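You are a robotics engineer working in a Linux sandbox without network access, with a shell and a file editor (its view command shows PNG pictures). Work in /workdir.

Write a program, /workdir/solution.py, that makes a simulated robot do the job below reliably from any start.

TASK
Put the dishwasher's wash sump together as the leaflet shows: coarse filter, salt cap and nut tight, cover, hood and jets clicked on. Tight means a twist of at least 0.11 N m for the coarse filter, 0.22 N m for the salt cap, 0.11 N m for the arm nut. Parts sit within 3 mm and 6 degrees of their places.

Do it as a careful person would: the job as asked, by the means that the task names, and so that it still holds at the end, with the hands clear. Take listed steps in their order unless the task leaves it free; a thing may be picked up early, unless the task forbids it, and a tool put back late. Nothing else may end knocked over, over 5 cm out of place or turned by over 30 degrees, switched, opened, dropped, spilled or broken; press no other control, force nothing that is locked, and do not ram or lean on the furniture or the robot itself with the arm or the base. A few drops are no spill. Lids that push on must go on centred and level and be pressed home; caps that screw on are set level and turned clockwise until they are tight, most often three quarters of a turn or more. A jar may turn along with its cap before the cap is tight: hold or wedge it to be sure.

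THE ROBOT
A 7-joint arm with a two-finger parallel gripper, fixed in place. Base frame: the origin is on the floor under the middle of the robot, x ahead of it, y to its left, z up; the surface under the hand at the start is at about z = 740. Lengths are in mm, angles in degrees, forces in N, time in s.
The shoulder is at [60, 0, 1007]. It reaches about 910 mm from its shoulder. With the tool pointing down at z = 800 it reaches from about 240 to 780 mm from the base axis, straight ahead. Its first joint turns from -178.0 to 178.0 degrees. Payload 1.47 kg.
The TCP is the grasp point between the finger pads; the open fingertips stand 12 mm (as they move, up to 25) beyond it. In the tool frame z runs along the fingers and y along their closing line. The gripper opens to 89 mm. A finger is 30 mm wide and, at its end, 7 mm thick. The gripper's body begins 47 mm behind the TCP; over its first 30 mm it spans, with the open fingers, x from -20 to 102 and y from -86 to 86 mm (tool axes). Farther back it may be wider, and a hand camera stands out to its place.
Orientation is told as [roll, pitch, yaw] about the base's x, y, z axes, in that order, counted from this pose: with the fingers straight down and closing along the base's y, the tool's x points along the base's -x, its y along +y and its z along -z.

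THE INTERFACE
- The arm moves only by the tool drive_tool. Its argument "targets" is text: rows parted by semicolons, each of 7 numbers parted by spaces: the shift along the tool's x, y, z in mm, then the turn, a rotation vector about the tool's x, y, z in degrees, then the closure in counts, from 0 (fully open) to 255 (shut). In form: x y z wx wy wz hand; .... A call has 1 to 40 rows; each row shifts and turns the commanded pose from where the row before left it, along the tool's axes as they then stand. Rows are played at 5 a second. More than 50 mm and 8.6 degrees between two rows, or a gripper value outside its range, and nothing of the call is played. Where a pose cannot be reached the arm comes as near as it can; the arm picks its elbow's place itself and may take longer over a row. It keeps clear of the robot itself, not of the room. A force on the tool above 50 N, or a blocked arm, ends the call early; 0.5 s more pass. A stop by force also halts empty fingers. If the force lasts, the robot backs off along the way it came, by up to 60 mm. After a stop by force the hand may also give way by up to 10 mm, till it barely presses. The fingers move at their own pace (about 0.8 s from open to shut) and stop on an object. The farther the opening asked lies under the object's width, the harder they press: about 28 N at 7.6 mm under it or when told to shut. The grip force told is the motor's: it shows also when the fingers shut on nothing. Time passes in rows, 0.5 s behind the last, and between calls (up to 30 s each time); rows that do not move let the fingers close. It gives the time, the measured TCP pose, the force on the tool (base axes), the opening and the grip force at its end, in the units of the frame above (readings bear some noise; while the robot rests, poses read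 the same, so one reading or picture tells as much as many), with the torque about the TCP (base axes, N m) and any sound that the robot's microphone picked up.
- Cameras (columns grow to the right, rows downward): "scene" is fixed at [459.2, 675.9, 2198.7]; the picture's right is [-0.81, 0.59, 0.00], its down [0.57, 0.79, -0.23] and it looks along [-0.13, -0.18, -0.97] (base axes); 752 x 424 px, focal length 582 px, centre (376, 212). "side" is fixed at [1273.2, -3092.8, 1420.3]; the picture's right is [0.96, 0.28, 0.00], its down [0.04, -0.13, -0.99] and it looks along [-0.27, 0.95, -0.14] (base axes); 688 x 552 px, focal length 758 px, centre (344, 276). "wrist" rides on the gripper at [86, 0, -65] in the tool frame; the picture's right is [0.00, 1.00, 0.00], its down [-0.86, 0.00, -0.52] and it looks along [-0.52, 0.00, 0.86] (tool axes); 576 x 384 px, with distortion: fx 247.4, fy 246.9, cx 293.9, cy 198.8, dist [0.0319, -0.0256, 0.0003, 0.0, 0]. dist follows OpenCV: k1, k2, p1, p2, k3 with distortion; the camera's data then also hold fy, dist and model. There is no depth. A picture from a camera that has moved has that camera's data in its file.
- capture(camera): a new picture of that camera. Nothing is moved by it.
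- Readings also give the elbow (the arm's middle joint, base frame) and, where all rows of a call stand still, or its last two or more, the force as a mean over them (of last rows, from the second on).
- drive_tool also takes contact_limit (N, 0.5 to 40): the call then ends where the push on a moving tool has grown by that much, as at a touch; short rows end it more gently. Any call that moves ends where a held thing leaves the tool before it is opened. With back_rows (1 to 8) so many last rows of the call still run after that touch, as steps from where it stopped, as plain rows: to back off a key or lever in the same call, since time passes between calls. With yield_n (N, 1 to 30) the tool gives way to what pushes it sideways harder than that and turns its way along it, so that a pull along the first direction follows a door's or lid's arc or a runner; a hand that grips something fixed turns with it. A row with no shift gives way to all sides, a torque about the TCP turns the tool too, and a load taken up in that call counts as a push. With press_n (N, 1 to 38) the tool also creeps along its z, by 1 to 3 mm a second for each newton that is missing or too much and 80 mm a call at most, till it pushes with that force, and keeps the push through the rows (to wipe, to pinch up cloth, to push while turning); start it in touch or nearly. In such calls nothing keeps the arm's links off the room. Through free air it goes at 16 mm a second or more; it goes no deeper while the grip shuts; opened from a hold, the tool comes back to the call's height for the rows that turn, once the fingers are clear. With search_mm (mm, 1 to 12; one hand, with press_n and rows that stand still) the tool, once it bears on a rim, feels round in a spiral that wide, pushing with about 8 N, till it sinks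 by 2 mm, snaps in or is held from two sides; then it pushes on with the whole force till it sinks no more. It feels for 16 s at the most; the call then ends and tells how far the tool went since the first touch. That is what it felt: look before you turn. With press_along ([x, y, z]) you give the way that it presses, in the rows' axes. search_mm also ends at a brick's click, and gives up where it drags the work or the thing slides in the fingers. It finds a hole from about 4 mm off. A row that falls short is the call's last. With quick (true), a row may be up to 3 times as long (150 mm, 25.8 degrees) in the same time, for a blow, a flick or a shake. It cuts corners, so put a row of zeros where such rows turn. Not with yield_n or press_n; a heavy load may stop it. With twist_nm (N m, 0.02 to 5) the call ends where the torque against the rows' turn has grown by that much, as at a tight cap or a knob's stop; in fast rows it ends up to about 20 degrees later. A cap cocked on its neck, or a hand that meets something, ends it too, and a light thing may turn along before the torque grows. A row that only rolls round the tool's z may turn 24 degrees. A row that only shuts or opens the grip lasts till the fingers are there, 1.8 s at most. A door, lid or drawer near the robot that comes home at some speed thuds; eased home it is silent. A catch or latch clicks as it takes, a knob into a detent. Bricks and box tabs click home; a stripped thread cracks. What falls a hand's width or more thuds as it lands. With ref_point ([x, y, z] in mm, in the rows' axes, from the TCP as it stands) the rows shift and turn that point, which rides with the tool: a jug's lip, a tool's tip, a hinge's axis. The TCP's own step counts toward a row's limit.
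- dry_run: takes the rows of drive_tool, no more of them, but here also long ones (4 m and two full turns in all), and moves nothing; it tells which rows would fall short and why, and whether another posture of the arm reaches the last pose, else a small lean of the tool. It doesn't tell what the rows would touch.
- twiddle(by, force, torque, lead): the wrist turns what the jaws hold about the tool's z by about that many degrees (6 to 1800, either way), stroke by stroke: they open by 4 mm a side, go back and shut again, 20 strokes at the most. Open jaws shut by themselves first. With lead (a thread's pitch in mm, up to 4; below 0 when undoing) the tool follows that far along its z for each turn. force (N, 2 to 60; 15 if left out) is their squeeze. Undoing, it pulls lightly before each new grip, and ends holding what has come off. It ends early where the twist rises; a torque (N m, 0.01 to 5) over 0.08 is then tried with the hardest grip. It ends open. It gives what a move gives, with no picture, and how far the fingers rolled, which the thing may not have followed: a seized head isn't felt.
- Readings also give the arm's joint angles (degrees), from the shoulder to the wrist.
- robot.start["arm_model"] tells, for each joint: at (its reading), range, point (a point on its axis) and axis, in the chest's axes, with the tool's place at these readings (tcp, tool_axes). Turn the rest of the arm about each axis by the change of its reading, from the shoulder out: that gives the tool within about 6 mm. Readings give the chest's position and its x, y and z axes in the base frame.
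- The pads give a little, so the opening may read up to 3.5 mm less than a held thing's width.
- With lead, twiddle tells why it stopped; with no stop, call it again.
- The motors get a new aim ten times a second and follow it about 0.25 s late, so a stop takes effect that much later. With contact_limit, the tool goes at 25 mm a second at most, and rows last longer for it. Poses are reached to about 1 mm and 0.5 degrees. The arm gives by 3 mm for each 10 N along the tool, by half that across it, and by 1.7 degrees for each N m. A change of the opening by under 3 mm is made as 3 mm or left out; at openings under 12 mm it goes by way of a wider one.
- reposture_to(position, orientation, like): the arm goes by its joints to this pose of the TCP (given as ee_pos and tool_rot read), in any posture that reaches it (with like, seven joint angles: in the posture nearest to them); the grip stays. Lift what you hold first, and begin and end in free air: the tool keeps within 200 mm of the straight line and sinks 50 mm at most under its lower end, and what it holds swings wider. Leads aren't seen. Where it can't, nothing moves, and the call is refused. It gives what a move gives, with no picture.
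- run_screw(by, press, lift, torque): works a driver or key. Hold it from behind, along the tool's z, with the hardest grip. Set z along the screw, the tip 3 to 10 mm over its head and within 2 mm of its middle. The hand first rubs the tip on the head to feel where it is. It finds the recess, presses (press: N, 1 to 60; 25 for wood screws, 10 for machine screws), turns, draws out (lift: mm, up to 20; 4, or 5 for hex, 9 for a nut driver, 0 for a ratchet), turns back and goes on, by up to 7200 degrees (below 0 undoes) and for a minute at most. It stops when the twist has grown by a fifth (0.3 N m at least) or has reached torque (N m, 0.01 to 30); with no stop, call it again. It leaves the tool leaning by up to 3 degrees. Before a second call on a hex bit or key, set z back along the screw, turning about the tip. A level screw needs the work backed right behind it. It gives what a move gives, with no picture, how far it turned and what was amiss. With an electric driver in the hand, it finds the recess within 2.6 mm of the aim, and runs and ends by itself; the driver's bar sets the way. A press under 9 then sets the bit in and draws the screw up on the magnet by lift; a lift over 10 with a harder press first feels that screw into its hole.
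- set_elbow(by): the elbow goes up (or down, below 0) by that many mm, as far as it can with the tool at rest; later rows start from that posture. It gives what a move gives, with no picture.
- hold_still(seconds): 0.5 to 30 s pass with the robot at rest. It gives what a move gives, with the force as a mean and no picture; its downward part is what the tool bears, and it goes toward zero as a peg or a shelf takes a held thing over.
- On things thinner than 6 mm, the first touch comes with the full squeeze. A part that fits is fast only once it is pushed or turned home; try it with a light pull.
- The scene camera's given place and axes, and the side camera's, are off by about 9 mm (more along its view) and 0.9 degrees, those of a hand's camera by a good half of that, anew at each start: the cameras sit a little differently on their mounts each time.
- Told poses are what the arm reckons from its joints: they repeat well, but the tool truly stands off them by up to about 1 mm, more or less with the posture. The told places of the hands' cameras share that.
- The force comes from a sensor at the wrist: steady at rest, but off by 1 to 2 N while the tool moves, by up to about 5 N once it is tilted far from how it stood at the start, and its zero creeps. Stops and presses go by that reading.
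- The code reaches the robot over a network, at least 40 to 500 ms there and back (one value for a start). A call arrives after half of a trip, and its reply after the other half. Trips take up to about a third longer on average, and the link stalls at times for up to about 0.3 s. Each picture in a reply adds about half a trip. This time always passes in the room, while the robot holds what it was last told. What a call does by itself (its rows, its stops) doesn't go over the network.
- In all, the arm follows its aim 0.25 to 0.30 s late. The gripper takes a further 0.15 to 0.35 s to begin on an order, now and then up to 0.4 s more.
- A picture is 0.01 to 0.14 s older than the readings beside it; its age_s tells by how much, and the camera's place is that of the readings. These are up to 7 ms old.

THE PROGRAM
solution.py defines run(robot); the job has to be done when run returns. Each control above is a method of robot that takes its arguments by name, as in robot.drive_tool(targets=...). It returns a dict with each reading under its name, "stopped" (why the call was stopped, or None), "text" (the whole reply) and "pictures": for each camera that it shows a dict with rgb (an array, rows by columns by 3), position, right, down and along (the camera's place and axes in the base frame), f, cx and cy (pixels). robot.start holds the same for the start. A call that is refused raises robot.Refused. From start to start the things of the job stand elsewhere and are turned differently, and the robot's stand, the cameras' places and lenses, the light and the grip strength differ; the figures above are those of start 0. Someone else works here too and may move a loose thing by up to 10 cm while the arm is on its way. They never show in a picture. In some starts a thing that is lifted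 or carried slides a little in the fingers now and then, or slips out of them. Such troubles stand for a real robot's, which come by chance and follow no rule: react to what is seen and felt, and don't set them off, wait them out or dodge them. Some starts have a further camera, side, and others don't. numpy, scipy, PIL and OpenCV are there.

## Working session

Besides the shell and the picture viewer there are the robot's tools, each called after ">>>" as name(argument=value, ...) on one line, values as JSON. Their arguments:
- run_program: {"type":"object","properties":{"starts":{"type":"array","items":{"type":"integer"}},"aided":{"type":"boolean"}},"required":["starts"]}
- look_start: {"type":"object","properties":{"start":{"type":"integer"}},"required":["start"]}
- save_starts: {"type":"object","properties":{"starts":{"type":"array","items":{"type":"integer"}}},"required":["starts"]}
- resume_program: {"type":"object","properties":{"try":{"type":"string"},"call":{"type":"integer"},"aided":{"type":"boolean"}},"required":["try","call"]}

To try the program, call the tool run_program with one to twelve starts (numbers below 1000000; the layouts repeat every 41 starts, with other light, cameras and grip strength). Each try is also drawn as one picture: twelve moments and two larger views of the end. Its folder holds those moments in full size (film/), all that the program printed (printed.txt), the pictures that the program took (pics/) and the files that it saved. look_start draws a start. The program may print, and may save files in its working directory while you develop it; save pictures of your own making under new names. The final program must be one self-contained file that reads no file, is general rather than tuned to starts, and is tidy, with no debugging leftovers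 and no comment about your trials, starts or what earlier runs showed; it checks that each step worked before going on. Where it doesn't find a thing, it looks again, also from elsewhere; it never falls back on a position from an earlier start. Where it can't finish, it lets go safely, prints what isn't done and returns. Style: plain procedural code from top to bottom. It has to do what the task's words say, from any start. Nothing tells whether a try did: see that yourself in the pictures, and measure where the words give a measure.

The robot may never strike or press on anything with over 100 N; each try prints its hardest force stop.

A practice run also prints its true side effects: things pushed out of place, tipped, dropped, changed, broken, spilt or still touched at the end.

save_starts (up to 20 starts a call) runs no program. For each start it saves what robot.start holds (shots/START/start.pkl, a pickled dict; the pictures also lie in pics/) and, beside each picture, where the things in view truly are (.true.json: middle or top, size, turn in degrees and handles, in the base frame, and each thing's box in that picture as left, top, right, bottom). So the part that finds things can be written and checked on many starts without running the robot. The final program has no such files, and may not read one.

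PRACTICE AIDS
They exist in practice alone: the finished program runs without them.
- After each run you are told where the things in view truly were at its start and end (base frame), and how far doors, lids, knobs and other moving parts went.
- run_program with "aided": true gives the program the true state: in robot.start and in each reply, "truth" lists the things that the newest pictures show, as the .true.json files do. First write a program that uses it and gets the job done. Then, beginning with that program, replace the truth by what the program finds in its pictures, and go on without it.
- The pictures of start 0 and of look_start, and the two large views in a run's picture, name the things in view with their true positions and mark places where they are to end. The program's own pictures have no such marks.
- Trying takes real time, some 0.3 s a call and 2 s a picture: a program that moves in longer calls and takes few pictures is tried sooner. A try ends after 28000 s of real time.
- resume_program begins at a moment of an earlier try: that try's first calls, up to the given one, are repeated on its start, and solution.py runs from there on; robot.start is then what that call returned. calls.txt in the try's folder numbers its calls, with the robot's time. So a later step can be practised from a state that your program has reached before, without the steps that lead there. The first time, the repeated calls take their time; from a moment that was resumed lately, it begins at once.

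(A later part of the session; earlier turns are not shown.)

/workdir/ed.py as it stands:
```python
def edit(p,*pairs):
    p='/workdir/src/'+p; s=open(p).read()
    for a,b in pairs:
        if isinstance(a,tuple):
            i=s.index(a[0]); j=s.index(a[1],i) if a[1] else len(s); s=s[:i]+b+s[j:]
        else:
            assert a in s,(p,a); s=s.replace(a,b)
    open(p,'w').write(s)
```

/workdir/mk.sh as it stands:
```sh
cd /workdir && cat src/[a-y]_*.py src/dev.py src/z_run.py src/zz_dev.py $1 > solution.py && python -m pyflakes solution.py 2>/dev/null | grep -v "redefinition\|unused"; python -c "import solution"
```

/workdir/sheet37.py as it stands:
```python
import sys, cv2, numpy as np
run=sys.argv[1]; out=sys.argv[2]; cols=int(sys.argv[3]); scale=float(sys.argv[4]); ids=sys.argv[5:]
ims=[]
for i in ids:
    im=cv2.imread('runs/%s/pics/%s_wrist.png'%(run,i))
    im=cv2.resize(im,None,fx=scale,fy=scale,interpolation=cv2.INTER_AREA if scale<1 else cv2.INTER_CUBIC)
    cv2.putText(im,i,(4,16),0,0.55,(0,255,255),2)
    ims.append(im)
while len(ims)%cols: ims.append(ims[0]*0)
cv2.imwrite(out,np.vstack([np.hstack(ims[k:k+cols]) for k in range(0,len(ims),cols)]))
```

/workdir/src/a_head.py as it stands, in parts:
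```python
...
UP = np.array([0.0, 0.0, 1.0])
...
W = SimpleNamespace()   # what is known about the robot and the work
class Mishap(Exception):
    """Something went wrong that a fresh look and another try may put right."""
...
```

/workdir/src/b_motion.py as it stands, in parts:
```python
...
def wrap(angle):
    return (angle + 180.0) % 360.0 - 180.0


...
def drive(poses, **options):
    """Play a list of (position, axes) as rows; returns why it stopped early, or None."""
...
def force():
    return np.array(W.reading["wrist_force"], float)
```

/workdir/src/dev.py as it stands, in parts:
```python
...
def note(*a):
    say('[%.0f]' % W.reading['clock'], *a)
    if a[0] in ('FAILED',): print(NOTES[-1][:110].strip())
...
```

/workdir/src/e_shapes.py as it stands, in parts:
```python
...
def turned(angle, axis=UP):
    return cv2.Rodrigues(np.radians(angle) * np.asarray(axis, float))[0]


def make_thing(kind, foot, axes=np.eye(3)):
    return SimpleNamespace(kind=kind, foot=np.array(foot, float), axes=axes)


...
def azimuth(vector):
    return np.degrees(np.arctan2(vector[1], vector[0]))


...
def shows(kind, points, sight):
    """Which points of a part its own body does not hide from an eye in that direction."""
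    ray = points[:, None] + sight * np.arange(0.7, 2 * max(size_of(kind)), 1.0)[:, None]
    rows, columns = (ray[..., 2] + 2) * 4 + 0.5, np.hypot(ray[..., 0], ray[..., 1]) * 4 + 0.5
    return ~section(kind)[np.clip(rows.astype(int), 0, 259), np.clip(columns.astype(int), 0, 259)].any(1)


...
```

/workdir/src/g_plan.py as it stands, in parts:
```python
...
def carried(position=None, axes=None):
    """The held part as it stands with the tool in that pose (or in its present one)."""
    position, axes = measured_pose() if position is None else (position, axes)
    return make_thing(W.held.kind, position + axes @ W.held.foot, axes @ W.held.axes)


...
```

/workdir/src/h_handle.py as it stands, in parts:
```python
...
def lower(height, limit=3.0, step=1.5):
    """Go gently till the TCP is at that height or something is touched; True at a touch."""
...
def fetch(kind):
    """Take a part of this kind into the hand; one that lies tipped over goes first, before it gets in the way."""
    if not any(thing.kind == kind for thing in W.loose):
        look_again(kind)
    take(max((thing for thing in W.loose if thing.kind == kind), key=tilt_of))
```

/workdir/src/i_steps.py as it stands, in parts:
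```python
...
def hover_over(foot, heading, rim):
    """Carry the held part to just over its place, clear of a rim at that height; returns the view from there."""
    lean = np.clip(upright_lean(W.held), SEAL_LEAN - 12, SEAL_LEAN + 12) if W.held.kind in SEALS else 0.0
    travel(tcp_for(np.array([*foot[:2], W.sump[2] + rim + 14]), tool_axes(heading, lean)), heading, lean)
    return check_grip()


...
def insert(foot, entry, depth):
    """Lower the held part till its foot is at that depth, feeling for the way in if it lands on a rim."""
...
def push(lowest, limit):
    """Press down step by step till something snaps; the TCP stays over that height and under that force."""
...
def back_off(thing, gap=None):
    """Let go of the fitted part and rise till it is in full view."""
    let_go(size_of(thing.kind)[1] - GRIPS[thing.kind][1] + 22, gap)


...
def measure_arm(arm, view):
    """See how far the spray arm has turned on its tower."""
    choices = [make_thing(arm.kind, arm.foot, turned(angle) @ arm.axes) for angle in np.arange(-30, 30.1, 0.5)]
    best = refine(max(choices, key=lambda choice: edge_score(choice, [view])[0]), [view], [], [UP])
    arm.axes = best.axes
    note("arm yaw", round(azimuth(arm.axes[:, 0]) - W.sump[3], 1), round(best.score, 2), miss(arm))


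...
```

>>> run_program(starts=[62,63,64,65,66,67,68,69,70,94])

```text
start 62: the program ran to its end; ended at 1196 s after 575 calls; force stops 0; side effects: none; picture: runs/039_start62/film.png
truly, at the start (base frame, mm): fine filter middle [173.0, 531.0, 763.0], turned 65.0 degrees; filter plate middle [49.0, 484.0, 749.0], turned 92.0 degrees; pump impeller middle [204.0, 432.0, 757.0], turned -28.0 degrees; pump seal middle [579.0, 298.0, 751.0], turned -49.0 degrees; check valve middle [487.0, 32.0, 756.0], turned -28.0 degrees; salt seal middle [515.0, 242.0, 751.0], turned -49.0 degrees; bearing ring middle [458.0, 193.0, 751.0], turned -49.0 degrees; spray arm middle [243.0, 287.0, 752.0], turned -41.0 degrees; coarse filter middle [345.0, 551.0, 764.0], turned 161.0 degrees; pump cover middle [331.0, 743.0, 753.0], turned 14.0 degrees; valve hood middle [486.0, 118.0, 754.0], turned 144.0 degrees; salt cap middle [538.0, 362.0, 750.0], turned -147.0 degrees; arm nut middle [407.0, 95.0, 749.0], turned -79.0 degrees; spray jet middle [347.0, 126.0, 748.0], turned 102.0 degrees; spray jet middle [425.0, 144.0, 748.0], turned -143.0 degrees; spray jet middle [376.0, 154.0, 748.0], turned 43.0 degrees
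truly, at the end (base frame, mm): fine filter middle [310.0, 401.0, 775.0], turned 152.0 degrees; filter plate middle [310.0, 402.0, 788.0], turned 46.0 degrees; pump seal middle [336.0, 312.0, 764.0], turned -47.0 degrees; spray arm middle [385.0, 374.0, 840.0], turned -45.0 degrees; coarse filter middle [310.0, 401.0, 786.0], turned 169.0 degrees; pump cover middle [337.0, 313.0, 779.0], turned -111.0 degrees; valve hood middle [374.0, 269.0, 775.0], turned -167.0 degrees; salt cap middle [429.0, 336.0, 780.0], turned -121.0 degrees; arm nut middle [385.0, 375.0, 856.0], turned -4.0 degrees; spray jet middle [475.0, 284.0, 852.0], turned 163.0 degrees; spray jet middle [334.0, 425.0, 852.0], turned 90.0 degrees; spray jet middle [295.0, 465.0, 852.0], turned 73.0 degrees; ring rest middle [518.0, 245.0, 744.0], turned -49.0 degrees; sump leaflet middle [552.0, 568.0, 873.0], turned -46.0 degrees
The coarse filter is tight: 0.19 N m after 354 degrees.
The salt cap is tight: 0.39 N m after 729 degrees.
The arm nut is tight: 0.19 N m after 2158 degrees.
The sump is put together.

start 63: the program ran to its end; ended at 1363 s after 689 calls; force stops 0; side effects: none; picture: runs/039_start63/film.png
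truly, at the start (base frame, mm): fine filter middle [326.0, 785.0, 763.0], turned 120.0 degrees; filter plate middle [72.0, 553.0, 749.0], turned -38.0 degrees; pump seal middle [568.0, 363.0, 751.0], turned -45.0 degrees; check valve middle [431.0, 336.0, 756.0], turned -128.0 degrees; salt seal middle [508.0, 303.0, 751.0], turned -45.0 degrees; bearing ring middle [455.0, 250.0, 751.0], turned -45.0 degrees; spray arm middle [241.0, 354.0, 752.0], turned -40.0 degrees; coarse filter middle [211.0, 577.0, 764.0], turned 60.0 degrees; valve hood middle [591.0, 281.0, 754.0], turned 83.0 degrees; salt cap middle [482.0, 474.0, 750.0], turned 16.0 degrees; arm nut middle [414.0, 151.0, 749.0], turned 129.0 degrees; spray jet middle [403.0, 252.0, 748.0], turned 133.0 degrees; spray jet middle [369.0, 235.0, 748.0], turned 83.0 degrees; spray jet middle [512.0, 213.0, 748.0], turned -30.0 degrees; plate hoop middle [585.0, 133.0, 798.0], turned 45.0 degrees; plate hoop middle [610.0, 157.0, 798.0], turned 45.0 degrees
truly, at the end (base frame, mm): fine filter middle [275.0, 507.0, 775.0], turned -87.0 degrees; filter plate middle [274.0, 507.0, 788.0], turned -62.0 degrees; spray arm middle [349.0, 481.0, 840.0], turned -44.0 degrees; coarse filter middle [275.0, 507.0, 786.0], turned 61.0 degrees; pump cover middle [301.0, 419.0, 779.0], turned -134.0 degrees; valve hood middle [339.0, 375.0, 775.0], turned -111.0 degrees; salt cap middle [394.0, 442.0, 780.0], turned 21.0 degrees; arm nut middle [349.0, 481.0, 856.0], turned -3.0 degrees; spray jet middle [441.0, 391.0, 852.0], turned 92.0 degrees; spray jet middle [298.0, 531.0, 852.0], turned -88.0 degrees; spray jet middle [258.0, 570.0, 852.0], turned 161.0 degrees; ring rest middle [513.0, 308.0, 744.0],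 turned -45.0 degrees; sump leaflet middle [559.0, 633.0, 873.0], turned -40.0 degrees; prong tip middle [506.0, 127.0, 749.0], turned -45.0 degrees; prong tip middle [471.0, 92.0, 749.0], turned -45.0 degrees
Trying again: the fine filter slipped out of the fingers.
The coarse filter is tight: 0.19 N m after 357 degrees.
The salt cap is tight: 0.36 N m after 730 degrees.
The arm nut is tight: 0.19 N m after 2188 degrees.
The sump is put together.

start 64: the program ran to its end; ended at 1073 s after 619 calls; force stops 0; side effects: none; picture: runs/039_start64/film.png
truly, at the start (base frame, mm): fine filter middle [284.0, 608.0, 763.0], turned 8.0 degrees; filter plate middle [11.0, 495.0, 749.0], turned -158.0 degrees; pump impeller middle [81.0, 622.0, 757.0], turned -101.0 degrees; pump seal middle [531.0, 345.0, 751.0], turned -47.0 degrees; check valve middle [399.0, 530.0, 756.0], turned -1.0 degrees; salt seal middle [469.0, 287.0, 751.0], turned -47.0 degrees; bearing ring middle [414.0, 235.0, 751.0], turned -47.0 degrees; spray arm middle [160.0, 322.0, 752.0], turned -47.0 degrees; coarse filter middle [149.0, 543.0, 764.0], turned -153.0 degrees; pump cover middle [181.0, 706.0, 753.0], turned -107.0 degrees; valve hood middle [418.0, 448.0, 754.0], turned -74.0 degrees; salt cap middle [485.0, 406.0, 750.0], turned -52.0 degrees; arm nut middle [432.0, 183.0, 749.0], turned 59.0 degrees; spray jet middle [386.0, 165.0, 748.0], turned -69.0 degrees; spray jet middle [370.0, 265.0, 748.0], turned 85.0 degrees; spray jet middle [301.0, 217.0, 748.0], turned 55.0 degrees
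truly, at the end (base frame, mm): fine filter middle [240.0, 471.0, 775.0], turned 77.0 degrees; filter plate middle [239.0, 471.0, 788.0], turned 176.0 degrees; pump impeller middle [266.0, 383.0, 769.0], turned -143.0 degrees; pump seal middle [266.0, 383.0, 764.0], turned -52.0 degrees; spray arm middle [314.0, 445.0, 840.0], turned -42.0 degrees; coarse filter middle [240.0, 472.0, 786.0], turned -152.0 degrees; pump cover middle [266.0, 383.0, 779.0], turned -148.0 degrees; valve hood middle [303.0, 340.0, 775.0], turned -170.0 degrees; salt cap middle [359.0, 407.0, 780.0], turned 28.0 degrees; arm nut middle [314.0, 445.0, 856.0], turned 134.0 degrees; spray jet middle [408.0, 359.0, 852.0], turned -59.0 degrees; spray jet middle [261.0, 494.0, 852.0], turned -88.0 degrees; spray jet middle [219.0, 532.0, 852.0], turned 77.0 degrees; ring rest middle [472.0, 290.0, 744.0], turned -46.0 degrees; sump leaflet middle [464.0, 670.0, 873.0], turned -47.0 degrees
Trying again: the fine filter is not where it was.
The coarse filter is tight: 0.20 N m after 354 degrees.
The salt cap is tight: 0.34 N m after 726 degrees.
The arm nut is tight: 0.19 N m after 2157 degrees.
The sump is put together.

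start 65: the program ran to its end; ended at 1224 s after 669 calls; force stops 0; side effects: none; picture: runs/039_start65/film.png
truly, at the start (base frame, mm): fine filter middle [564.0, 405.0, 763.0], turned 137.0 degrees; filter plate middle [345.0, 487.0, 749.0], turned -5.0 degrees; pump impeller middle [690.0, 503.0, 757.0], turned 31.0 degrees; pump seal middle [561.0, 6.0, 751.0], turned -105.0 degrees; check valve middle [297.0, 198.0, 756.0], turned 174.0 degrees; salt seal middle [479.0, 28.0, 751.0], turned -105.0 degrees; bearing ring middle [407.0, 48.0, 751.0], turned -105.0 degrees; spray arm middle [345.0, 270.0, 752.0], turned -90.0 degrees; coarse filter middle [570.0, 491.0, 764.0], turned 125.0 degrees; pump cover middle [468.0, 416.0, 753.0], turned -29.0 degrees; valve hood middle [462.0, -88.0, 754.0], turned 24.0 degrees; salt cap middle [630.0, 215.0, 750.0], turned -66.0 degrees; arm nut middle [712.0, -112.0, 749.0], turned 172.0 degrees; spray jet middle [324.0, -66.0, 748.0], turned 87.0 degrees; spray jet middle [629.0, -107.0, 748.0], turned -19.0 degrees
truly, at the end (base frame, mm): fine filter middle [503.0, 265.0, 775.0], turned -127.0 degrees; filter plate middle [503.0, 264.0, 788.0], turned -30.0 degrees; pump seal middle [458.0, 183.0, 764.0], turned -99.0 degrees; spray arm middle [537.0, 193.0, 840.0], turned -91.0 degrees; coarse filter middle [503.0, 264.0, 786.0], turned 156.0 degrees; pump cover middle [459.0, 183.0, 779.0], turned -70.0 degrees; valve hood middle [455.0, 126.0, 775.0], turned 75.0 degrees; salt cap middle [541.0, 134.0, 780.0], turned -116.0 degrees; arm nut middle [537.0, 193.0, 856.0], turned -110.0 degrees; spray jet middle [538.0, 321.0, 852.0], turned 132.0 degrees; spray jet middle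 [538.0, 265.0, 852.0], turned -179.0 degrees; spray jet middle [536.0, 65.0, 852.0], turned 24.0 degrees; ring rest middle [484.0, 27.0, 744.0], turned -105.0 degrees; sump leaflet middle [799.0, 214.0, 873.0], turned -89.0 degrees
The coarse filter is tight: 0.19 N m after 354 degrees.
Trying again: the fingers missed the salt cap.
The salt cap is tight: 0.36 N m after 727 degrees.
The arm nut is tight: 0.19 N m after 2154 degrees.
The sump is put together.

start 66: the program ran to its end; ended at 997 s after 608 calls; force stops 0; side effects: none; picture: runs/039_start66/film.png
truly, at the start (base frame, mm): fine filter middle [616.0, 309.0, 763.0], turned 178.0 degrees; filter plate middle [356.0, 370.0, 749.0], turned -19.0 degrees; pump impeller middle [627.0, 229.0, 757.0], turned 158.0 degrees; pump seal middle [608.0, -136.0, 751.0], turned -88.0 degrees; check valve middle [477.0, -48.0, 756.0], turned 176.0 degrees; salt seal middle [523.0, -139.0, 751.0], turned -88.0 degrees; bearing ring middle [448.0, -142.0, 751.0], turned -88.0 degrees; spray arm middle [378.0, 103.0, 752.0], turned -85.0 degrees; coarse filter middle [524.0, 319.0, 764.0], turned -171.0 degrees; pump cover middle [633.0, 116.0, 753.0], turned -104.0 degrees; valve hood middle [605.0, -75.0, 754.0], turned -174.0 degrees; salt cap middle [642.0, 14.0, 750.0], turned -150.0 degrees; arm nut middle [528.0, -205.0, 749.0], turned -91.0 degrees; spray jet middle [587.0, -199.0, 748.0], turned 98.0 degrees; spray jet middle [422.0, -212.0, 748.0], turned -130.0 degrees; spray jet middle [317.0, 100.0, 748.0], turned -11.0 degrees
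truly, at the end (base frame, mm): fine filter middle [504.0, 164.0, 775.0], turned -86.0 degrees; filter plate middle [503.0, 164.0, 788.0], turned -45.0 degrees; spray arm middle [537.0, 93.0, 840.0], turned -89.0 degrees; coarse filter middle [503.0, 164.0, 786.0], turned -168.0 degrees; pump cover middle [459.0, 83.0, 779.0], turned -130.0 degrees; valve hood middle [455.0, 26.0, 775.0], turned -137.0 degrees; salt cap middle [541.0, 34.0, 780.0], turned 97.0 degrees; arm nut middle [537.0, 93.0, 856.0], turned -20.0 degrees; spray jet middle [536.0, 221.0, 852.0], turned 31.0 degrees; spray jet middle [539.0, -35.0, 852.0], turned -119.0 degrees; spray jet middle [536.0, 165.0, 852.0], turned 140.0 degrees; ring rest middle [527.0, -138.0, 744.0], turned -88.0 degrees; sump leaflet middle [804.0, 73.0, 873.0], turned -91.0 degrees
The coarse filter is tight: 0.20 N m after 354 degrees.
Trying again: the fingers met something at the salt seal.
The salt cap is tight: 0.36 N m after 726 degrees.
The arm nut is tight: 0.19 N m after 2151 degrees.
The sump is put together.

start 67: the program ran to its end; ended at 1108 s after 650 calls; force stops 0; side effects: none; picture: runs/039_start67/film.png
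truly, at the start (base frame, mm): fine filter middle [324.0, 331.0, 763.0], turned -8.0 degrees; filter plate middle [349.0, 220.0, 749.0], turned -90.0 degrees; pump impeller middle [566.0, 235.0, 757.0], turned 91.0 degrees; pump seal middle [500.0, -284.0, 751.0], turned -95.0 degrees; check valve middle [250.0, -74.0, 756.0], turned -36.0 degrees; salt seal middle [415.0, -276.0, 751.0], turned -95.0 degrees; bearing ring middle [341.0, -269.0, 751.0], turned -95.0 degrees; spray arm middle [303.0, 3.0, 752.0], turned -89.0 degrees; coarse filter middle [564.0, 154.0, 764.0], turned 25.0 degrees; pump cover middle [455.0, 231.0, 753.0], turned 169.0 degrees; valve hood middle [599.0, -221.0, 754.0], turned -30.0 degrees; salt cap middle [578.0, -82.0, 750.0], turned -90.0 degrees; arm nut middle [545.0, -167.0, 749.0], turned -101.0 degrees; spray jet middle [363.0, -211.0, 748.0], turned -99.0 degrees; spray jet middle [457.0, -139.0, 748.0], turned -153.0 degrees; sump leaflet middle [744.0, 43.0, 873.0], turned -85.0 degrees
truly, at the end (base frame, mm): fine filter middle [453.0, 64.0, 775.0], turned -179.0 degrees; filter plate middle [453.0, 64.0, 788.0], turned -123.0 degrees; pump seal middle [409.0, -17.0, 764.0], turned -26.0 degrees; check valve middle [405.0, -74.0, 768.0], turned 130.0 degrees; bearing ring middle [487.0, -7.0, 826.0], turned -91.0 degrees; spray arm middle [487.0, -7.0, 840.0], turned -90.0 degrees; coarse filter middle [453.0, 64.0, 786.0], turned 21.0 degrees; pump cover middle [409.0, -17.0, 779.0], turned 113.0 degrees; valve hood middle [405.0, -74.0, 775.0], turned 5.0 degrees; salt cap middle [491.0, -66.0, 780.0], turned -92.0 degrees; arm nut middle [487.0, -7.0, 856.0], turned 95.0 degrees; spray jet middle [486.0, -135.0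, 852.0], turned -93.0 degrees; spray jet middle [488.0, 121.0, 852.0], turned 130.0 degrees; spray jet middle [488.0, 65.0, 852.0], turned -7.0 degrees; sump leaflet middle [744.0, 43.0, 873.0], turned -85.0 degrees; ring rest middle [421.0, -278.0, 744.0], turned -96.0 degrees
The coarse filter is tight: 0.19 N m after 357 degrees.
The salt cap is tight: 0.36 N m after 726 degrees.
The arm nut is tight: 0.19 N m after 2153 degrees.
The sump is put together.

start 68: the program ran to its end; ended at 1218 s after 657 calls; force stops 0; side effects: none; picture: runs/039_start68/film.png
truly, at the start (base frame, mm): fine filter middle [207.0, 668.0, 763.0], turned -52.0 degrees; filter plate middle [86.0, 512.0, 749.0], turned -36.0 degrees; pump impeller middle [290.0, 717.0, 757.0], turned -17.0 degrees; pump seal middle [663.0, 361.0, 751.0], turned -50.0 degrees; check valve middle [438.0, 105.0, 756.0], turned -124.0 degrees; salt seal middle [599.0, 306.0, 751.0], turned -50.0 degrees; bearing ring middle [541.0, 258.0, 751.0], turned -50.0 degrees; spray arm middle [227.0, 298.0, 752.0], turned 139.0 degrees; coarse filter middle [240.0, 772.0, 764.0], turned 36.0 degrees; pump cover middle [163.0, 605.0, 753.0], turned -23.0 degrees; valve hood middle [534.0, 387.0, 754.0], turned -103.0 degrees; salt cap middle [315.0, 629.0, 750.0], turned -68.0 degrees; arm nut middle [478.0, 168.0, 749.0], turned -114.0 degrees; spray jet middle [620.0, 408.0, 748.0], turned 16.0 degrees; spray jet middle [695.0, 437.0, 748.0], turned -90.0 degrees; spray jet middle [286.0, 331.0, 748.0], turned 58.0 degrees
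truly, at the end (base frame, mm): fine filter middle [310.0, 472.0, 775.0], turned 42.0 degrees; filter plate middle [310.0, 472.0, 788.0], turned -64.0 degrees; pump impeller middle [337.0, 383.0, 769.0], turned -45.0 degrees; pump seal middle [336.0, 383.0, 764.0], turned -51.0 degrees; check valve middle [374.0, 340.0, 768.0], turned 55.0 degrees; spray arm middle [385.0, 445.0, 840.0], turned -47.0 degrees; coarse filter middle [310.0, 472.0, 786.0], turned 15.0 degrees; pump cover middle [337.0, 383.0, 779.0], turned -74.0 degrees; valve hood middle [374.0, 340.0, 775.0], turned -77.0 degrees; salt cap middle [429.0, 407.0, 780.0], turned -76.0 degrees; arm nut middle [385.0, 445.0, 856.0], turned 145.0 degrees; spray jet middle [336.0, 498.0, 852.0], turned -171.0 degrees; spray jet middle [472.0, 351.0, 852.0], turned -50.0 degrees; spray jet middle [298.0, 539.0, 852.0], turned -168.0 degrees; ring rest middle [604.0, 311.0, 744.0], turned -49.0 degrees; sump leaflet middle [540.0, 673.0, 873.0], turned -48.0 degrees
The coarse filter is tight: 0.19 N m after 354 degrees.
The salt cap is tight: 0.53 N m after 734 degrees.
The arm nut is tight: 0.20 N m after 2153 degrees.
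Trying again: the spray jet does not go in.
The sump is put together.

start 69: the program ran to its end; ended at 1310 s after 675 calls; force stops 0; side effects: none; picture: runs/039_start69/film.png
truly, at the start (base frame, mm): fine filter middle [132.0, 658.0, 763.0], turned -43.0 degrees; filter plate middle [158.0, 550.0, 749.0], turned -52.0 degrees; pump impeller middle [438.0, 577.0, 757.0], turned -86.0 degrees; pump seal middle [538.0, 312.0, 751.0], turned -44.0 degrees; check valve middle [435.0, 298.0, 756.0], turned 114.0 degrees; salt seal middle [478.0, 251.0, 751.0], turned -44.0 degrees; bearing ring middle [426.0, 197.0, 751.0], turned -44.0 degrees; spray arm middle [278.0, 346.0, 752.0], turned -46.0 degrees; coarse filter middle [274.0, 732.0, 764.0], turned -118.0 degrees; pump cover middle [234.0, 635.0, 753.0], turned -32.0 degrees; valve hood middle [645.0, 324.0, 754.0], turned -40.0 degrees; salt cap middle [621.0, 400.0, 750.0], turned 8.0 degrees; arm nut middle [583.0, 269.0, 749.0], turned 176.0 degrees; spray jet middle [560.0, 466.0, 748.0], turned -175.0 degrees; spray jet middle [365.0, 358.0, 748.0], turned 45.0 degrees
truly, at the end (base frame, mm): fine filter middle [345.0, 507.0, 775.0], turned 73.0 degrees; filter plate middle [346.0, 508.0, 788.0], turned -72.0 degrees; pump seal middle [371.0, 418.0, 764.0], turned -1.0 degrees; spray arm middle [420.0, 481.0, 840.0], turned -44.0 degrees; coarse filter middle [346.0, 507.0, 786.0], turned -163.0 degrees; pump cover middle [372.0, 419.0, 779.0], turned -76.0 degrees; valve hood middle [409.0, 375.0, 775.0], turned 6.0 degrees; salt cap middle [465.0, 442.0, 780.0], turned 35.0 degrees; arm nut middle [420.0, 481.0, 856.0], turned 94.0 degrees; spray jet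 middle [328.0, 570.0, 852.0], turned 96.0 degrees; spray jet middle [368.0, 531.0, 852.0], turned -52.0 degrees; spray jet middle [512.0, 392.0, 852.0], turned -171.0 degrees; ring rest middle [482.0, 254.0, 744.0], turned -44.0 degrees; prong tip middle [542.0, 92.0, 749.0], turned -45.0 degrees
The coarse filter is tight: 0.18 N m after 351 degrees.
The salt cap is tight: 0.48 N m after 725 degrees.
The arm nut is tight: 0.20 N m after 2168 degrees.
Trying again: the fingers missed the spray jet.
The sump is put together.

start 70: the program ran to its end; ended at 1135 s after 708 calls; force stops 0; side effects: none; picture: runs/039_start70/film.png
truly, at the start (base frame, mm): fine filter middle [240.0, 561.0, 763.0], turned -121.0 degrees; filter plate middle [116.0, 597.0, 749.0], turned 85.0 degrees; pump impeller middle [360.0, 774.0, 757.0], turned -95.0 degrees; pump seal middle [620.0, 292.0, 751.0], turned -47.0 degrees; check valve middle [341.0, 392.0, 756.0], turned 126.0 degrees; salt seal middle [558.0, 234.0, 751.0], turned -47.0 degrees; bearing ring middle [503.0, 183.0, 751.0], turned -47.0 degrees; spray arm middle [316.0, 336.0, 752.0], turned -46.0 degrees; coarse filter middle [506.0, 513.0, 764.0], turned -113.0 degrees; pump cover middle [258.0, 662.0, 753.0], turned 21.0 degrees; valve hood middle [357.0, 657.0, 754.0], turned 61.0 degrees; salt cap middle [604.0, 405.0, 750.0], turned -59.0 degrees; arm nut middle [427.0, 174.0, 749.0], turned 28.0 degrees; spray jet middle [482.0, 319.0, 748.0], turned 102.0 degrees; spray jet middle [704.0, 344.0, 748.0], turned 67.0 degrees; spray jet middle [492.0, 365.0, 748.0], turned -61.0 degrees
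truly, at the end (base frame, mm): fine filter middle [346.0, 507.0, 775.0], turned -23.0 degrees; filter plate middle [346.0, 507.0, 788.0], turned 51.0 degrees; pump impeller middle [372.0, 419.0, 769.0], turned 120.0 degrees; pump seal middle [372.0, 419.0, 764.0], turned -5.0 degrees; salt seal middle [464.0, 442.0, 768.0], turned 4.0 degrees; spray arm middle [420.0, 481.0, 840.0], turned -45.0 degrees; coarse filter middle [346.0, 507.0, 786.0], turned -90.0 degrees; pump cover middle [372.0, 419.0, 779.0], turned -22.0 degrees; valve hood middle [409.0, 375.0, 775.0], turned 53.0 degrees; salt cap middle [465.0, 442.0, 780.0], turned -33.0 degrees; arm nut middle [420.0, 481.0, 856.0], turned -79.0 degrees; spray jet middle [511.0, 391.0, 852.0], turned -18.0 degrees; spray jet middle [369.0, 531.0, 852.0], turned -65.0 degrees; spray jet middle [329.0, 571.0, 852.0], turned -118.0 degrees; ring rest middle [567.0, 235.0, 744.0], turned -48.0 degrees; prong tip middle [542.0, 92.0, 749.0], turned -45.0 degrees
The coarse filter is tight: 0.19 N m after 353 degrees.
Trying again: the salt seal slipped out of the fingers.
The salt cap is tight: 0.53 N m after 725 degrees.
The arm nut is tight: 0.18 N m after 2160 degrees.
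The sump is put together.

start 94: the program ran to its end; ended at 996 s after 588 calls; force stops 0; side effects: none; picture: runs/039_start94/film.png
truly, at the start (base frame, mm): fine filter middle [209.0, 592.0, 763.0], turned 48.0 degrees; filter plate middle [129.0, 520.0, 749.0], turned -53.0 degrees; pump impeller middle [123.0, 650.0, 757.0], turned -168.0 degrees; pump seal middle [618.0, 330.0, 751.0], turned -63.0 degrees; check valve middle [470.0, 323.0, 756.0], turned 40.0 degrees; salt seal middle [542.0, 291.0, 751.0], turned -63.0 degrees; bearing ring middle [475.0, 257.0, 751.0], turned -63.0 degrees; spray arm middle [248.0, 324.0, 752.0], turned -38.0 degrees; coarse filter middle [344.0, 603.0, 764.0], turned 80.0 degrees; pump cover middle [270.0, 667.0, 753.0], turned 73.0 degrees; valve hood middle [457.0, 184.0, 754.0], turned 129.0 degrees; salt cap middle [546.0, 434.0, 750.0], turned -120.0 degrees; arm nut middle [470.0, 94.0, 749.0], turned 71.0 degrees; spray jet middle [409.0, 143.0, 748.0], turned 101.0 degrees; spray jet middle [626.0, 229.0, 748.0], turned 84.0 degrees; spray jet middle [665.0, 387.0, 748.0], turned -128.0 degrees
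truly, at the end (base frame, mm): fine filter middle [311.0, 472.0, 775.0], turned 142.0 degrees; filter plate middle [311.0, 472.0, 788.0], turned -76.0 degrees; pump impeller middle [337.0, 383.0, 769.0], turned 162.0 degrees; spray arm middle [385.0, 445.0, 840.0], turned -45.0 degrees; coarse filter middle [310.0, 472.0, 786.0], turned 86.0 degrees; pump cover middle [337.0, 383.0, 779.0], turned 31.0 degrees; valve hood middle [374.0, 340.0, 775.0], turned 169.0 degrees; salt cap middle [429.0, 407.0, 780.0], turned -100.0 degrees; arm nut middle [385.0, 445.0, 856.0], turned 154.0 degrees; spray jet middle [476.0, 355.0, 852.0], turned 106.0 degrees; spray jet middle [334.0, 496.0, 852.0], turned -92.0 degrees; spray jet middle [294.0, 535.0, 852.0], turned -86.0 degrees; ring rest middle [547.0, 293.0, 744.0], turned -63.0 degrees; sump leaflet middle [557.0, 651.0, 873.0], turned -46.0 degrees
The coarse filter is tight: 0.19 N m after 352 degrees.
The salt cap is tight: 0.34 N m after 724 degrees.
The arm nut is tight: 0.18 N m after 2152 degrees.
The sump is put together.
```

```bash
cd /workdir; ls *.png /tmp/*.png 2>/dev/null | grep -i "leaf" ; ls runs | head -20; ls runs/001*/ 2>/dev/null
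```

```text
003_start3
004_start14
005_start3
006_start3
007_start3
008_start0
008_start1
008_start10
008_start11
008_start2
008_start3
008_start4
008_start5
008_start6
008_start7
008_start8
008_start9
009_start3
010_start3
011_start3
```

```bash
cd /workdir; ls -t *.png 2>/dev/null | tr '\n' ' '; echo; ls runs/003_start3 runs/003_start3/pics | tr '\n' ' '; echo; ls runs/004_start14 runs/004_start14/pics | tr '\n' ' '; ls /tmp/*.png | tr '\n' ' '
```

```text
m.png 
runs/003_start3: pics  runs/003_start3/pics: 000_scene.json 000_scene.png 000_side.json 000_side.png 000_wrist.json 000_wrist.png 
runs/004_start14: calls.txt film film.png log.pkl pics printed.txt solution.py  runs/004_start14/pics: 000_scene.json 000_scene.png 000_side.json 000_side.png 000_wrist.json 000_wrist.png 002_wrist.json 002_wrist.png 004_wrist.json 004_wrist.png 006_wrist.json 006_wrist.png 009_wrist.json 009_wrist.png 011_wrist.json 011_wrist.png 013_wrist.json 013_wrist.png 016_wrist.json 016_wrist.png 018_wrist.json 018_wrist.png 020_wrist.json 020_wrist.png 022_wrist.json 022_wrist.png 025_wrist.json 025_wrist.png 027_wrist.json 027_wrist.png 029_wrist.json 029_wrist.png 031_wrist.json 031_wrist.png 034_wrist.json 034_wrist.png /tmp/s1.png /tmp/s2.png 
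```

```bash
cd /workdir; python sheet37.py 004_start14 /tmp/s1.png 4 0.75 002 004 006 009 011 013 016 018 020 022 025 027 029 031 034
```

```text
(no output)
```

View /tmp/s1.png

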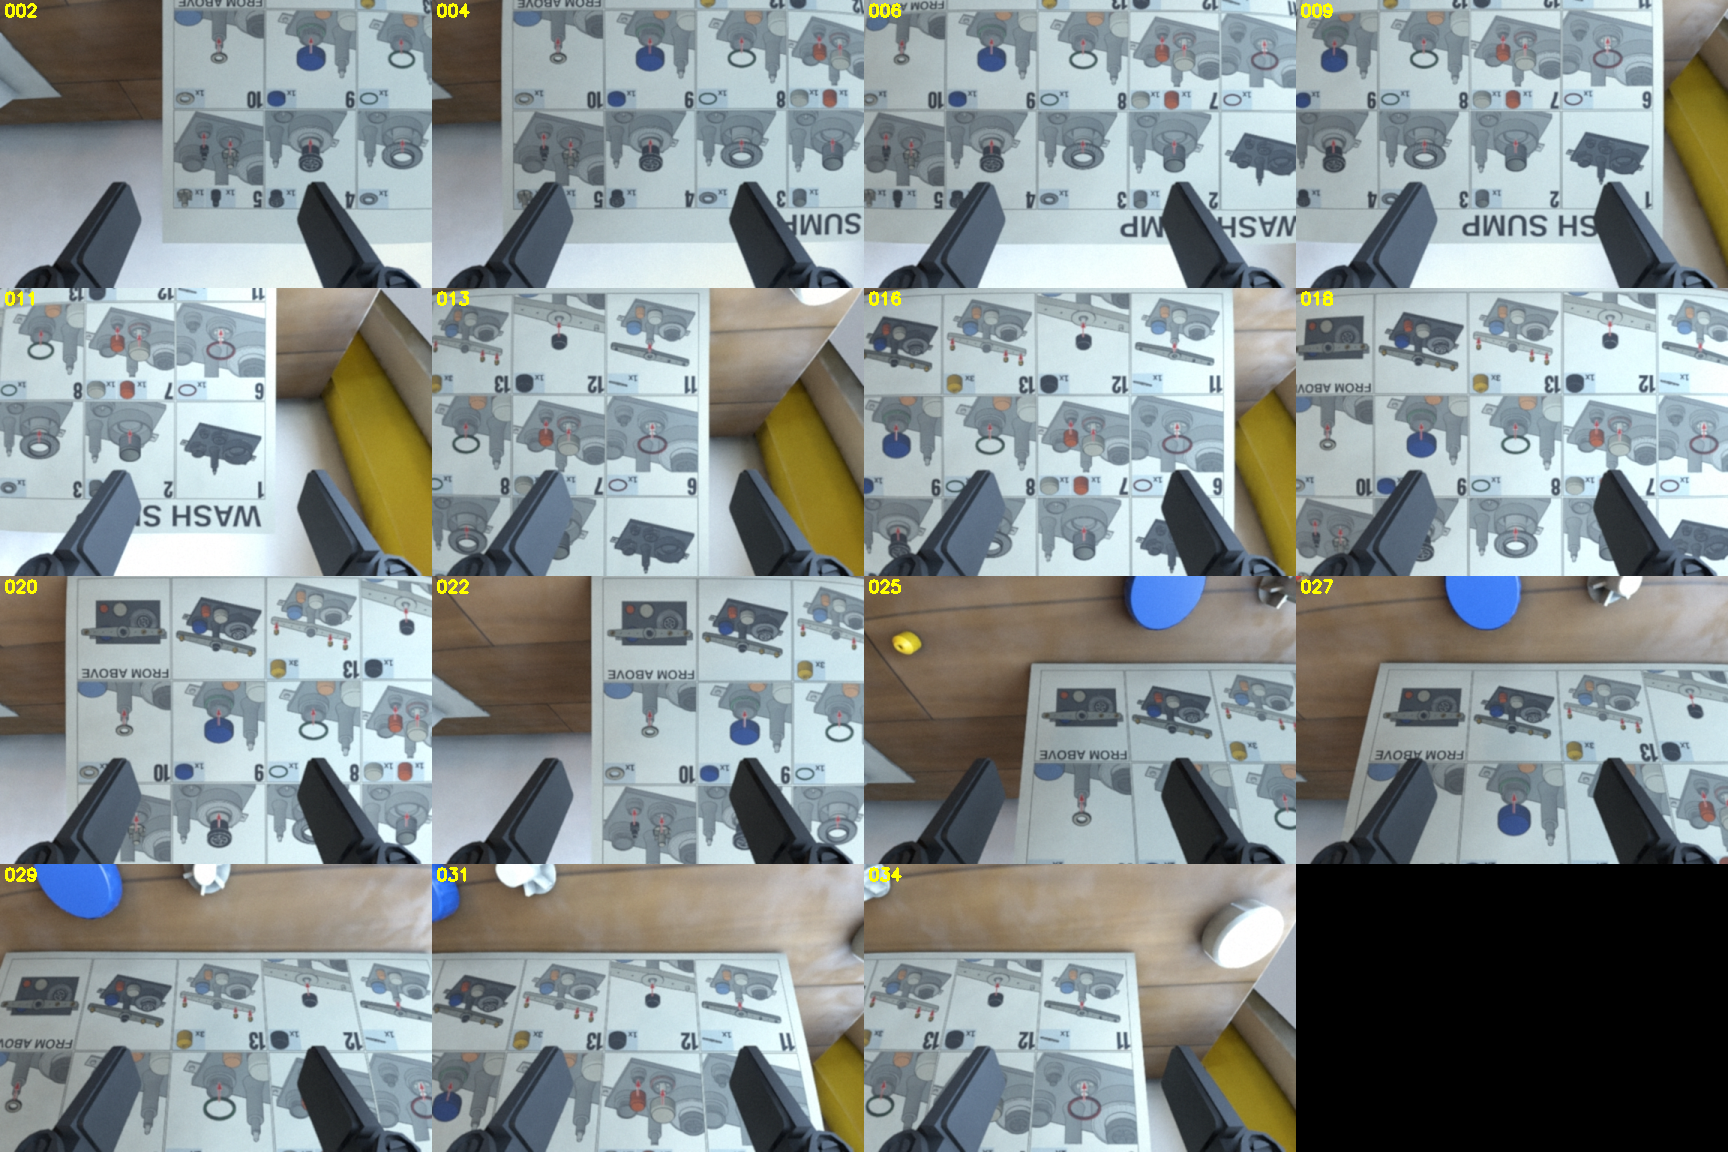

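```bash
cd /workdir; grep -n "arm" runs/038_start58/notes.txt | cut -c1-150; sed -n '/^def measure_arm/,/^STEPS/p' src/i_steps.py; for r in runs/036_* runs/038_*; do echo $r $(grep -i "arm turn\|arm at" $r/notes.txt | awk '{print $NF}' | tr '\n' ' '); done
```

```text
95:[885] pick spray arm [-165.   26.    0.] tilt 0 heading 89 lean 0 cost 1 width 43
96:[891] sight spray arm 0.65 
99:[919] SITS spray arm score 0.51 against 0.33 
100:[919] arm yaw 90.9 0.48 
101:[919] pick arm nut [ -44. -168.    0.] tilt 0 heading 103 lean 0 cost 0 width 28
102:[924] sight arm nut 0.67 
106:|2146 F1,1 T-0.14 0.11 0.14 0.16 0.18 0.18 0.18 0.19 [1072] SITS arm nut score 0.71 against 0.55 
110:[1094] arm yaw 90.2 0.47 
116:[1149] arm yaw 91.9 0.28 
122:[1196] arm yaw 93.1 0.32 
def measure_arm(arm, view):
    """See how far the spray arm has turned on its tower."""
    choices = [make_thing(arm.kind, arm.foot, turned(angle) @ arm.axes) for angle in np.arange(-30, 30.1, 0.5)]
    best = refine(max(choices, key=lambda choice: edge_score(choice, [view])[0]), [view], [], [UP])
    arm.axes = best.axes
    note("arm yaw", round(azimuth(arm.axes[:, 0]) - W.sump[3], 1), round(best.score, 2), miss(arm))


def fit_arm(kind, *details):
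    """Put the spray arm on, after moving the nut and the jets that it would keep the hand from."""
    blades = [points_of(seat(kind, "tower", 88))]
    for thing in [thing for thing in W.loose if thing.kind in ("arm nut", "spray jet")]:
        if not is_upright(thing) or plan_grasp(thing, blades, easy=True) is None:
            pick_up(thing)
            set_aside(blades)
    arm = drop_in(kind, *details)
    view = look()
    measure_arm(arm, view)
    if peg_evidence(arm, [view]) < 0:
        note("ARM REVERSED")
        arm.axes = arm.axes @ turned(180)
    return arm


def click_jet(kind, peg):
    """Push a jet on to a peg of the spray arm; one that has not snapped is tried with a light pull."""
    arm = next(thing for thing in W.fitted if thing.kind == "spray arm")
    fetch(kind)
    for _ in range(3):
        measure_arm(arm, hover_over(arm.foot + peg * arm.axes[:, 0], azimuth(-peg * arm.axes[:, 0]), 125))
        thing = make_thing(kind, arm.foot + peg * arm.axes[:, 0] + 16 * UP)
        W.heard = ""
        insert(thing.foot, 112, 105)
        if "snap" in W.heard or push(W.position[2] - 12, 20) or lower(W.position[2] + 20, 5):
            back_off(thing)
            return thing
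        note("JET AGAIN")
    raise Mishap("a jet does not click on")


STEPS = [
runs/036_start42
runs/036_start43
runs/036_start44
runs/036_start45
runs/036_start46
runs/036_start47
runs/036_start48
runs/036_start49
runs/036_start50
runs/036_start51
runs/038_start53
runs/038_start55
runs/038_start56
runs/038_start57
runs/038_start58
runs/038_start59
runs/038_start60
runs/038_start61
```

```bash
cd /workdir; for r in runs/036_* runs/038_*; do echo $r $(grep "arm yaw" $r/notes.txt | awk '{print $4"("$5")"}' | tr '\n' ' '); done; sed -n 108,130p runs/038_start58/notes.txt | cut -c1-170
```

```text
runs/036_start42 90.2(0.44) 91.4(0.32) 89.6(0.27) 86.0(0.38)
runs/036_start43 89.8(0.39) 90.0(0.32) 88.6(0.29) 89.5(0.26)
runs/036_start44 90.4(0.48) 90.0(0.38) 90.4(0.28) 89.0(0.31)
runs/036_start45 90.2(0.38) 91.2(0.37) 90.2(0.3) 89.8(0.34)
runs/036_start46 89.8(0.41) 89.9(0.32) 91.2(0.26) 90.1(0.36)
runs/036_start47 89.8(0.41) 88.6(0.33) 89.1(0.28) 89.9(0.31)
runs/036_start48 91.4(0.45) 90.6(0.27) 89.0(0.24) 89.3(0.29)
runs/036_start49 89.7(0.38) 90.6(0.3) 90.5(0.31) 91.1(0.27)
runs/036_start50 90.7(0.41) 89.7(0.3) 90.1(0.26) 90.0(0.29)
runs/036_start51 91.1(0.48) 91.4(0.37) 90.3(0.29) 91.8(0.28) 91.6(0.32)
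runs/038_start53 90.3(0.39) 89.0(0.29) 87.2(0.29) 88.1(0.31)
runs/038_start55 90.5(0.35) 90.8(0.37) 89.7(0.23) 89.5(0.29)
runs/038_start56 91.0(0.47) 90.8(0.4) 91.8(0.26) 92.0(0.29) 92.2(0.31)
runs/038_start57 91.0(0.47) 90.5(0.31) 90.4(0.3) 91.2(0.34)
runs/038_start58 90.9(0.48) 90.2(0.47) 91.9(0.28) 93.1(0.32)
runs/038_start59 89.8(0.43) 89.4(0.35) 88.4(0.25) 87.1(0.29)
runs/038_start60 90.3(0.47) 90.2(0.39) 90.5(0.25) 90.7(0.31)
runs/038_start61 91.3(0.41) 91.1(0.34) 90.0(0.31) 90.8(0.27)
[1078] sight spray jet 0.72 
[1094] in hand 0.28 -> 0.28 False [0. 0. 0.] tilt 0 16.0  
[1094] arm yaw 90.2 0.47 
[1104] inserted to 102.5 of 105 [-0.2 -0.1  0. ]
11.0:-0 9.2:0 8.7:1 7.8:3 7.3:4 6.9:5 6.5:6 5.7:8 5.3:9 5.1:10 4.7:11 4.6:13 [1122] heard snap
3.7:14 [1127] pick spray jet [-109. -161.    0.] tilt 0 heading 93 lean 0 cost 0 width 16
[1130] sight spray jet 0.7 
[1149] in hand 0.25 -> 0.44 True [-0.5  0.  -0.5] tilt 0 16.0  
[1149] arm yaw 91.9 0.28 
[1159] inserted to 103.0 of 105 [-0.2  0.1  1.3]
12.3:3 12.0:4 11.8:5 11.2:7 10.9:9 10.7:10 10.6:11 [1170] heard snap
9.8:13 [1175] pick spray jet [-101.   38.    0.] tilt 0 heading -3 lean 0 cost 1 width 16
[1180] sight spray jet 0.72 
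[1196] in hand 0.54 -> 0.54 False [0. 0. 0.] tilt 0 16.0  
[1196] arm yaw 93.1 0.32 
[1206] inserted to 102.5 of 105 [-0.5  0.3 -0.2]
10.1:0 9.5:0 8.3:2 7.9:3 7.3:4 6.9:5 6.4:6 5.7:7 5.4:9 5.0:10 4.6:12 4.4:13 [1224] heard snap
3.8:14 [1237] END 16
```

```bash
cd /workdir; python - <<'E'
from ed import edit
edit('i_steps.py',(('def click_jet(kind, peg):','STEPS = ['),'''def square_arm(arm, peg):
    """Swing the spray arm by the jet in the hand, till it lies along the sump as the leaflet shows."""
    askew = wrap(2 * (azimuth(carried().foot - arm.foot) - W.sump[3] - 90)) / 2
    turns = [turned(angle) for angle in (*np.linspace(0, -askew, int(abs(askew)) + 2), -askew)]
    drive([(arm.foot + turn @ (W.position - arm.foot), turn @ W.axes) for turn in turns], contact_limit=6)
    arm.axes = turned(azimuth(peg * (carried().foot - arm.foot)))
    note("squared", round(askew, 1), round(azimuth(arm.axes[:, 0]) - W.sump[3], 1), force())


def jet_on(arm, peg):
    return make_thing("spray jet", arm.foot + peg * arm.axes[:, 0] + 16 * UP)


def click_jet(kind, peg):
    """Push a jet on to a peg of the spray arm; one that has not snapped is tried with a light pull."""
    arm = next(thing for thing in W.fitted if thing.kind == "spray arm")
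    fetch(kind)
    for _ in range(3):
        measure_arm(arm, hover_over(jet_on(arm, peg).foot, azimuth(-peg * arm.axes[:, 0]), 125))
        W.heard = ""
        insert(jet_on(arm, peg).foot, 112, 105)
        if "snap" in W.heard or push(W.position[2] - 12, 20) or lower(W.position[2] + 20, 5):
            square_arm(arm, peg)
            back_off(jet_on(arm, peg))
            return jet_on(arm, peg)
        note("JET AGAIN")
    raise Mishap("a jet does not click on")


'''))
E
echo 'STEPS = STEPS[10:]' > e40.py; sh mk.sh e40.py
```

```text
(no output)
```

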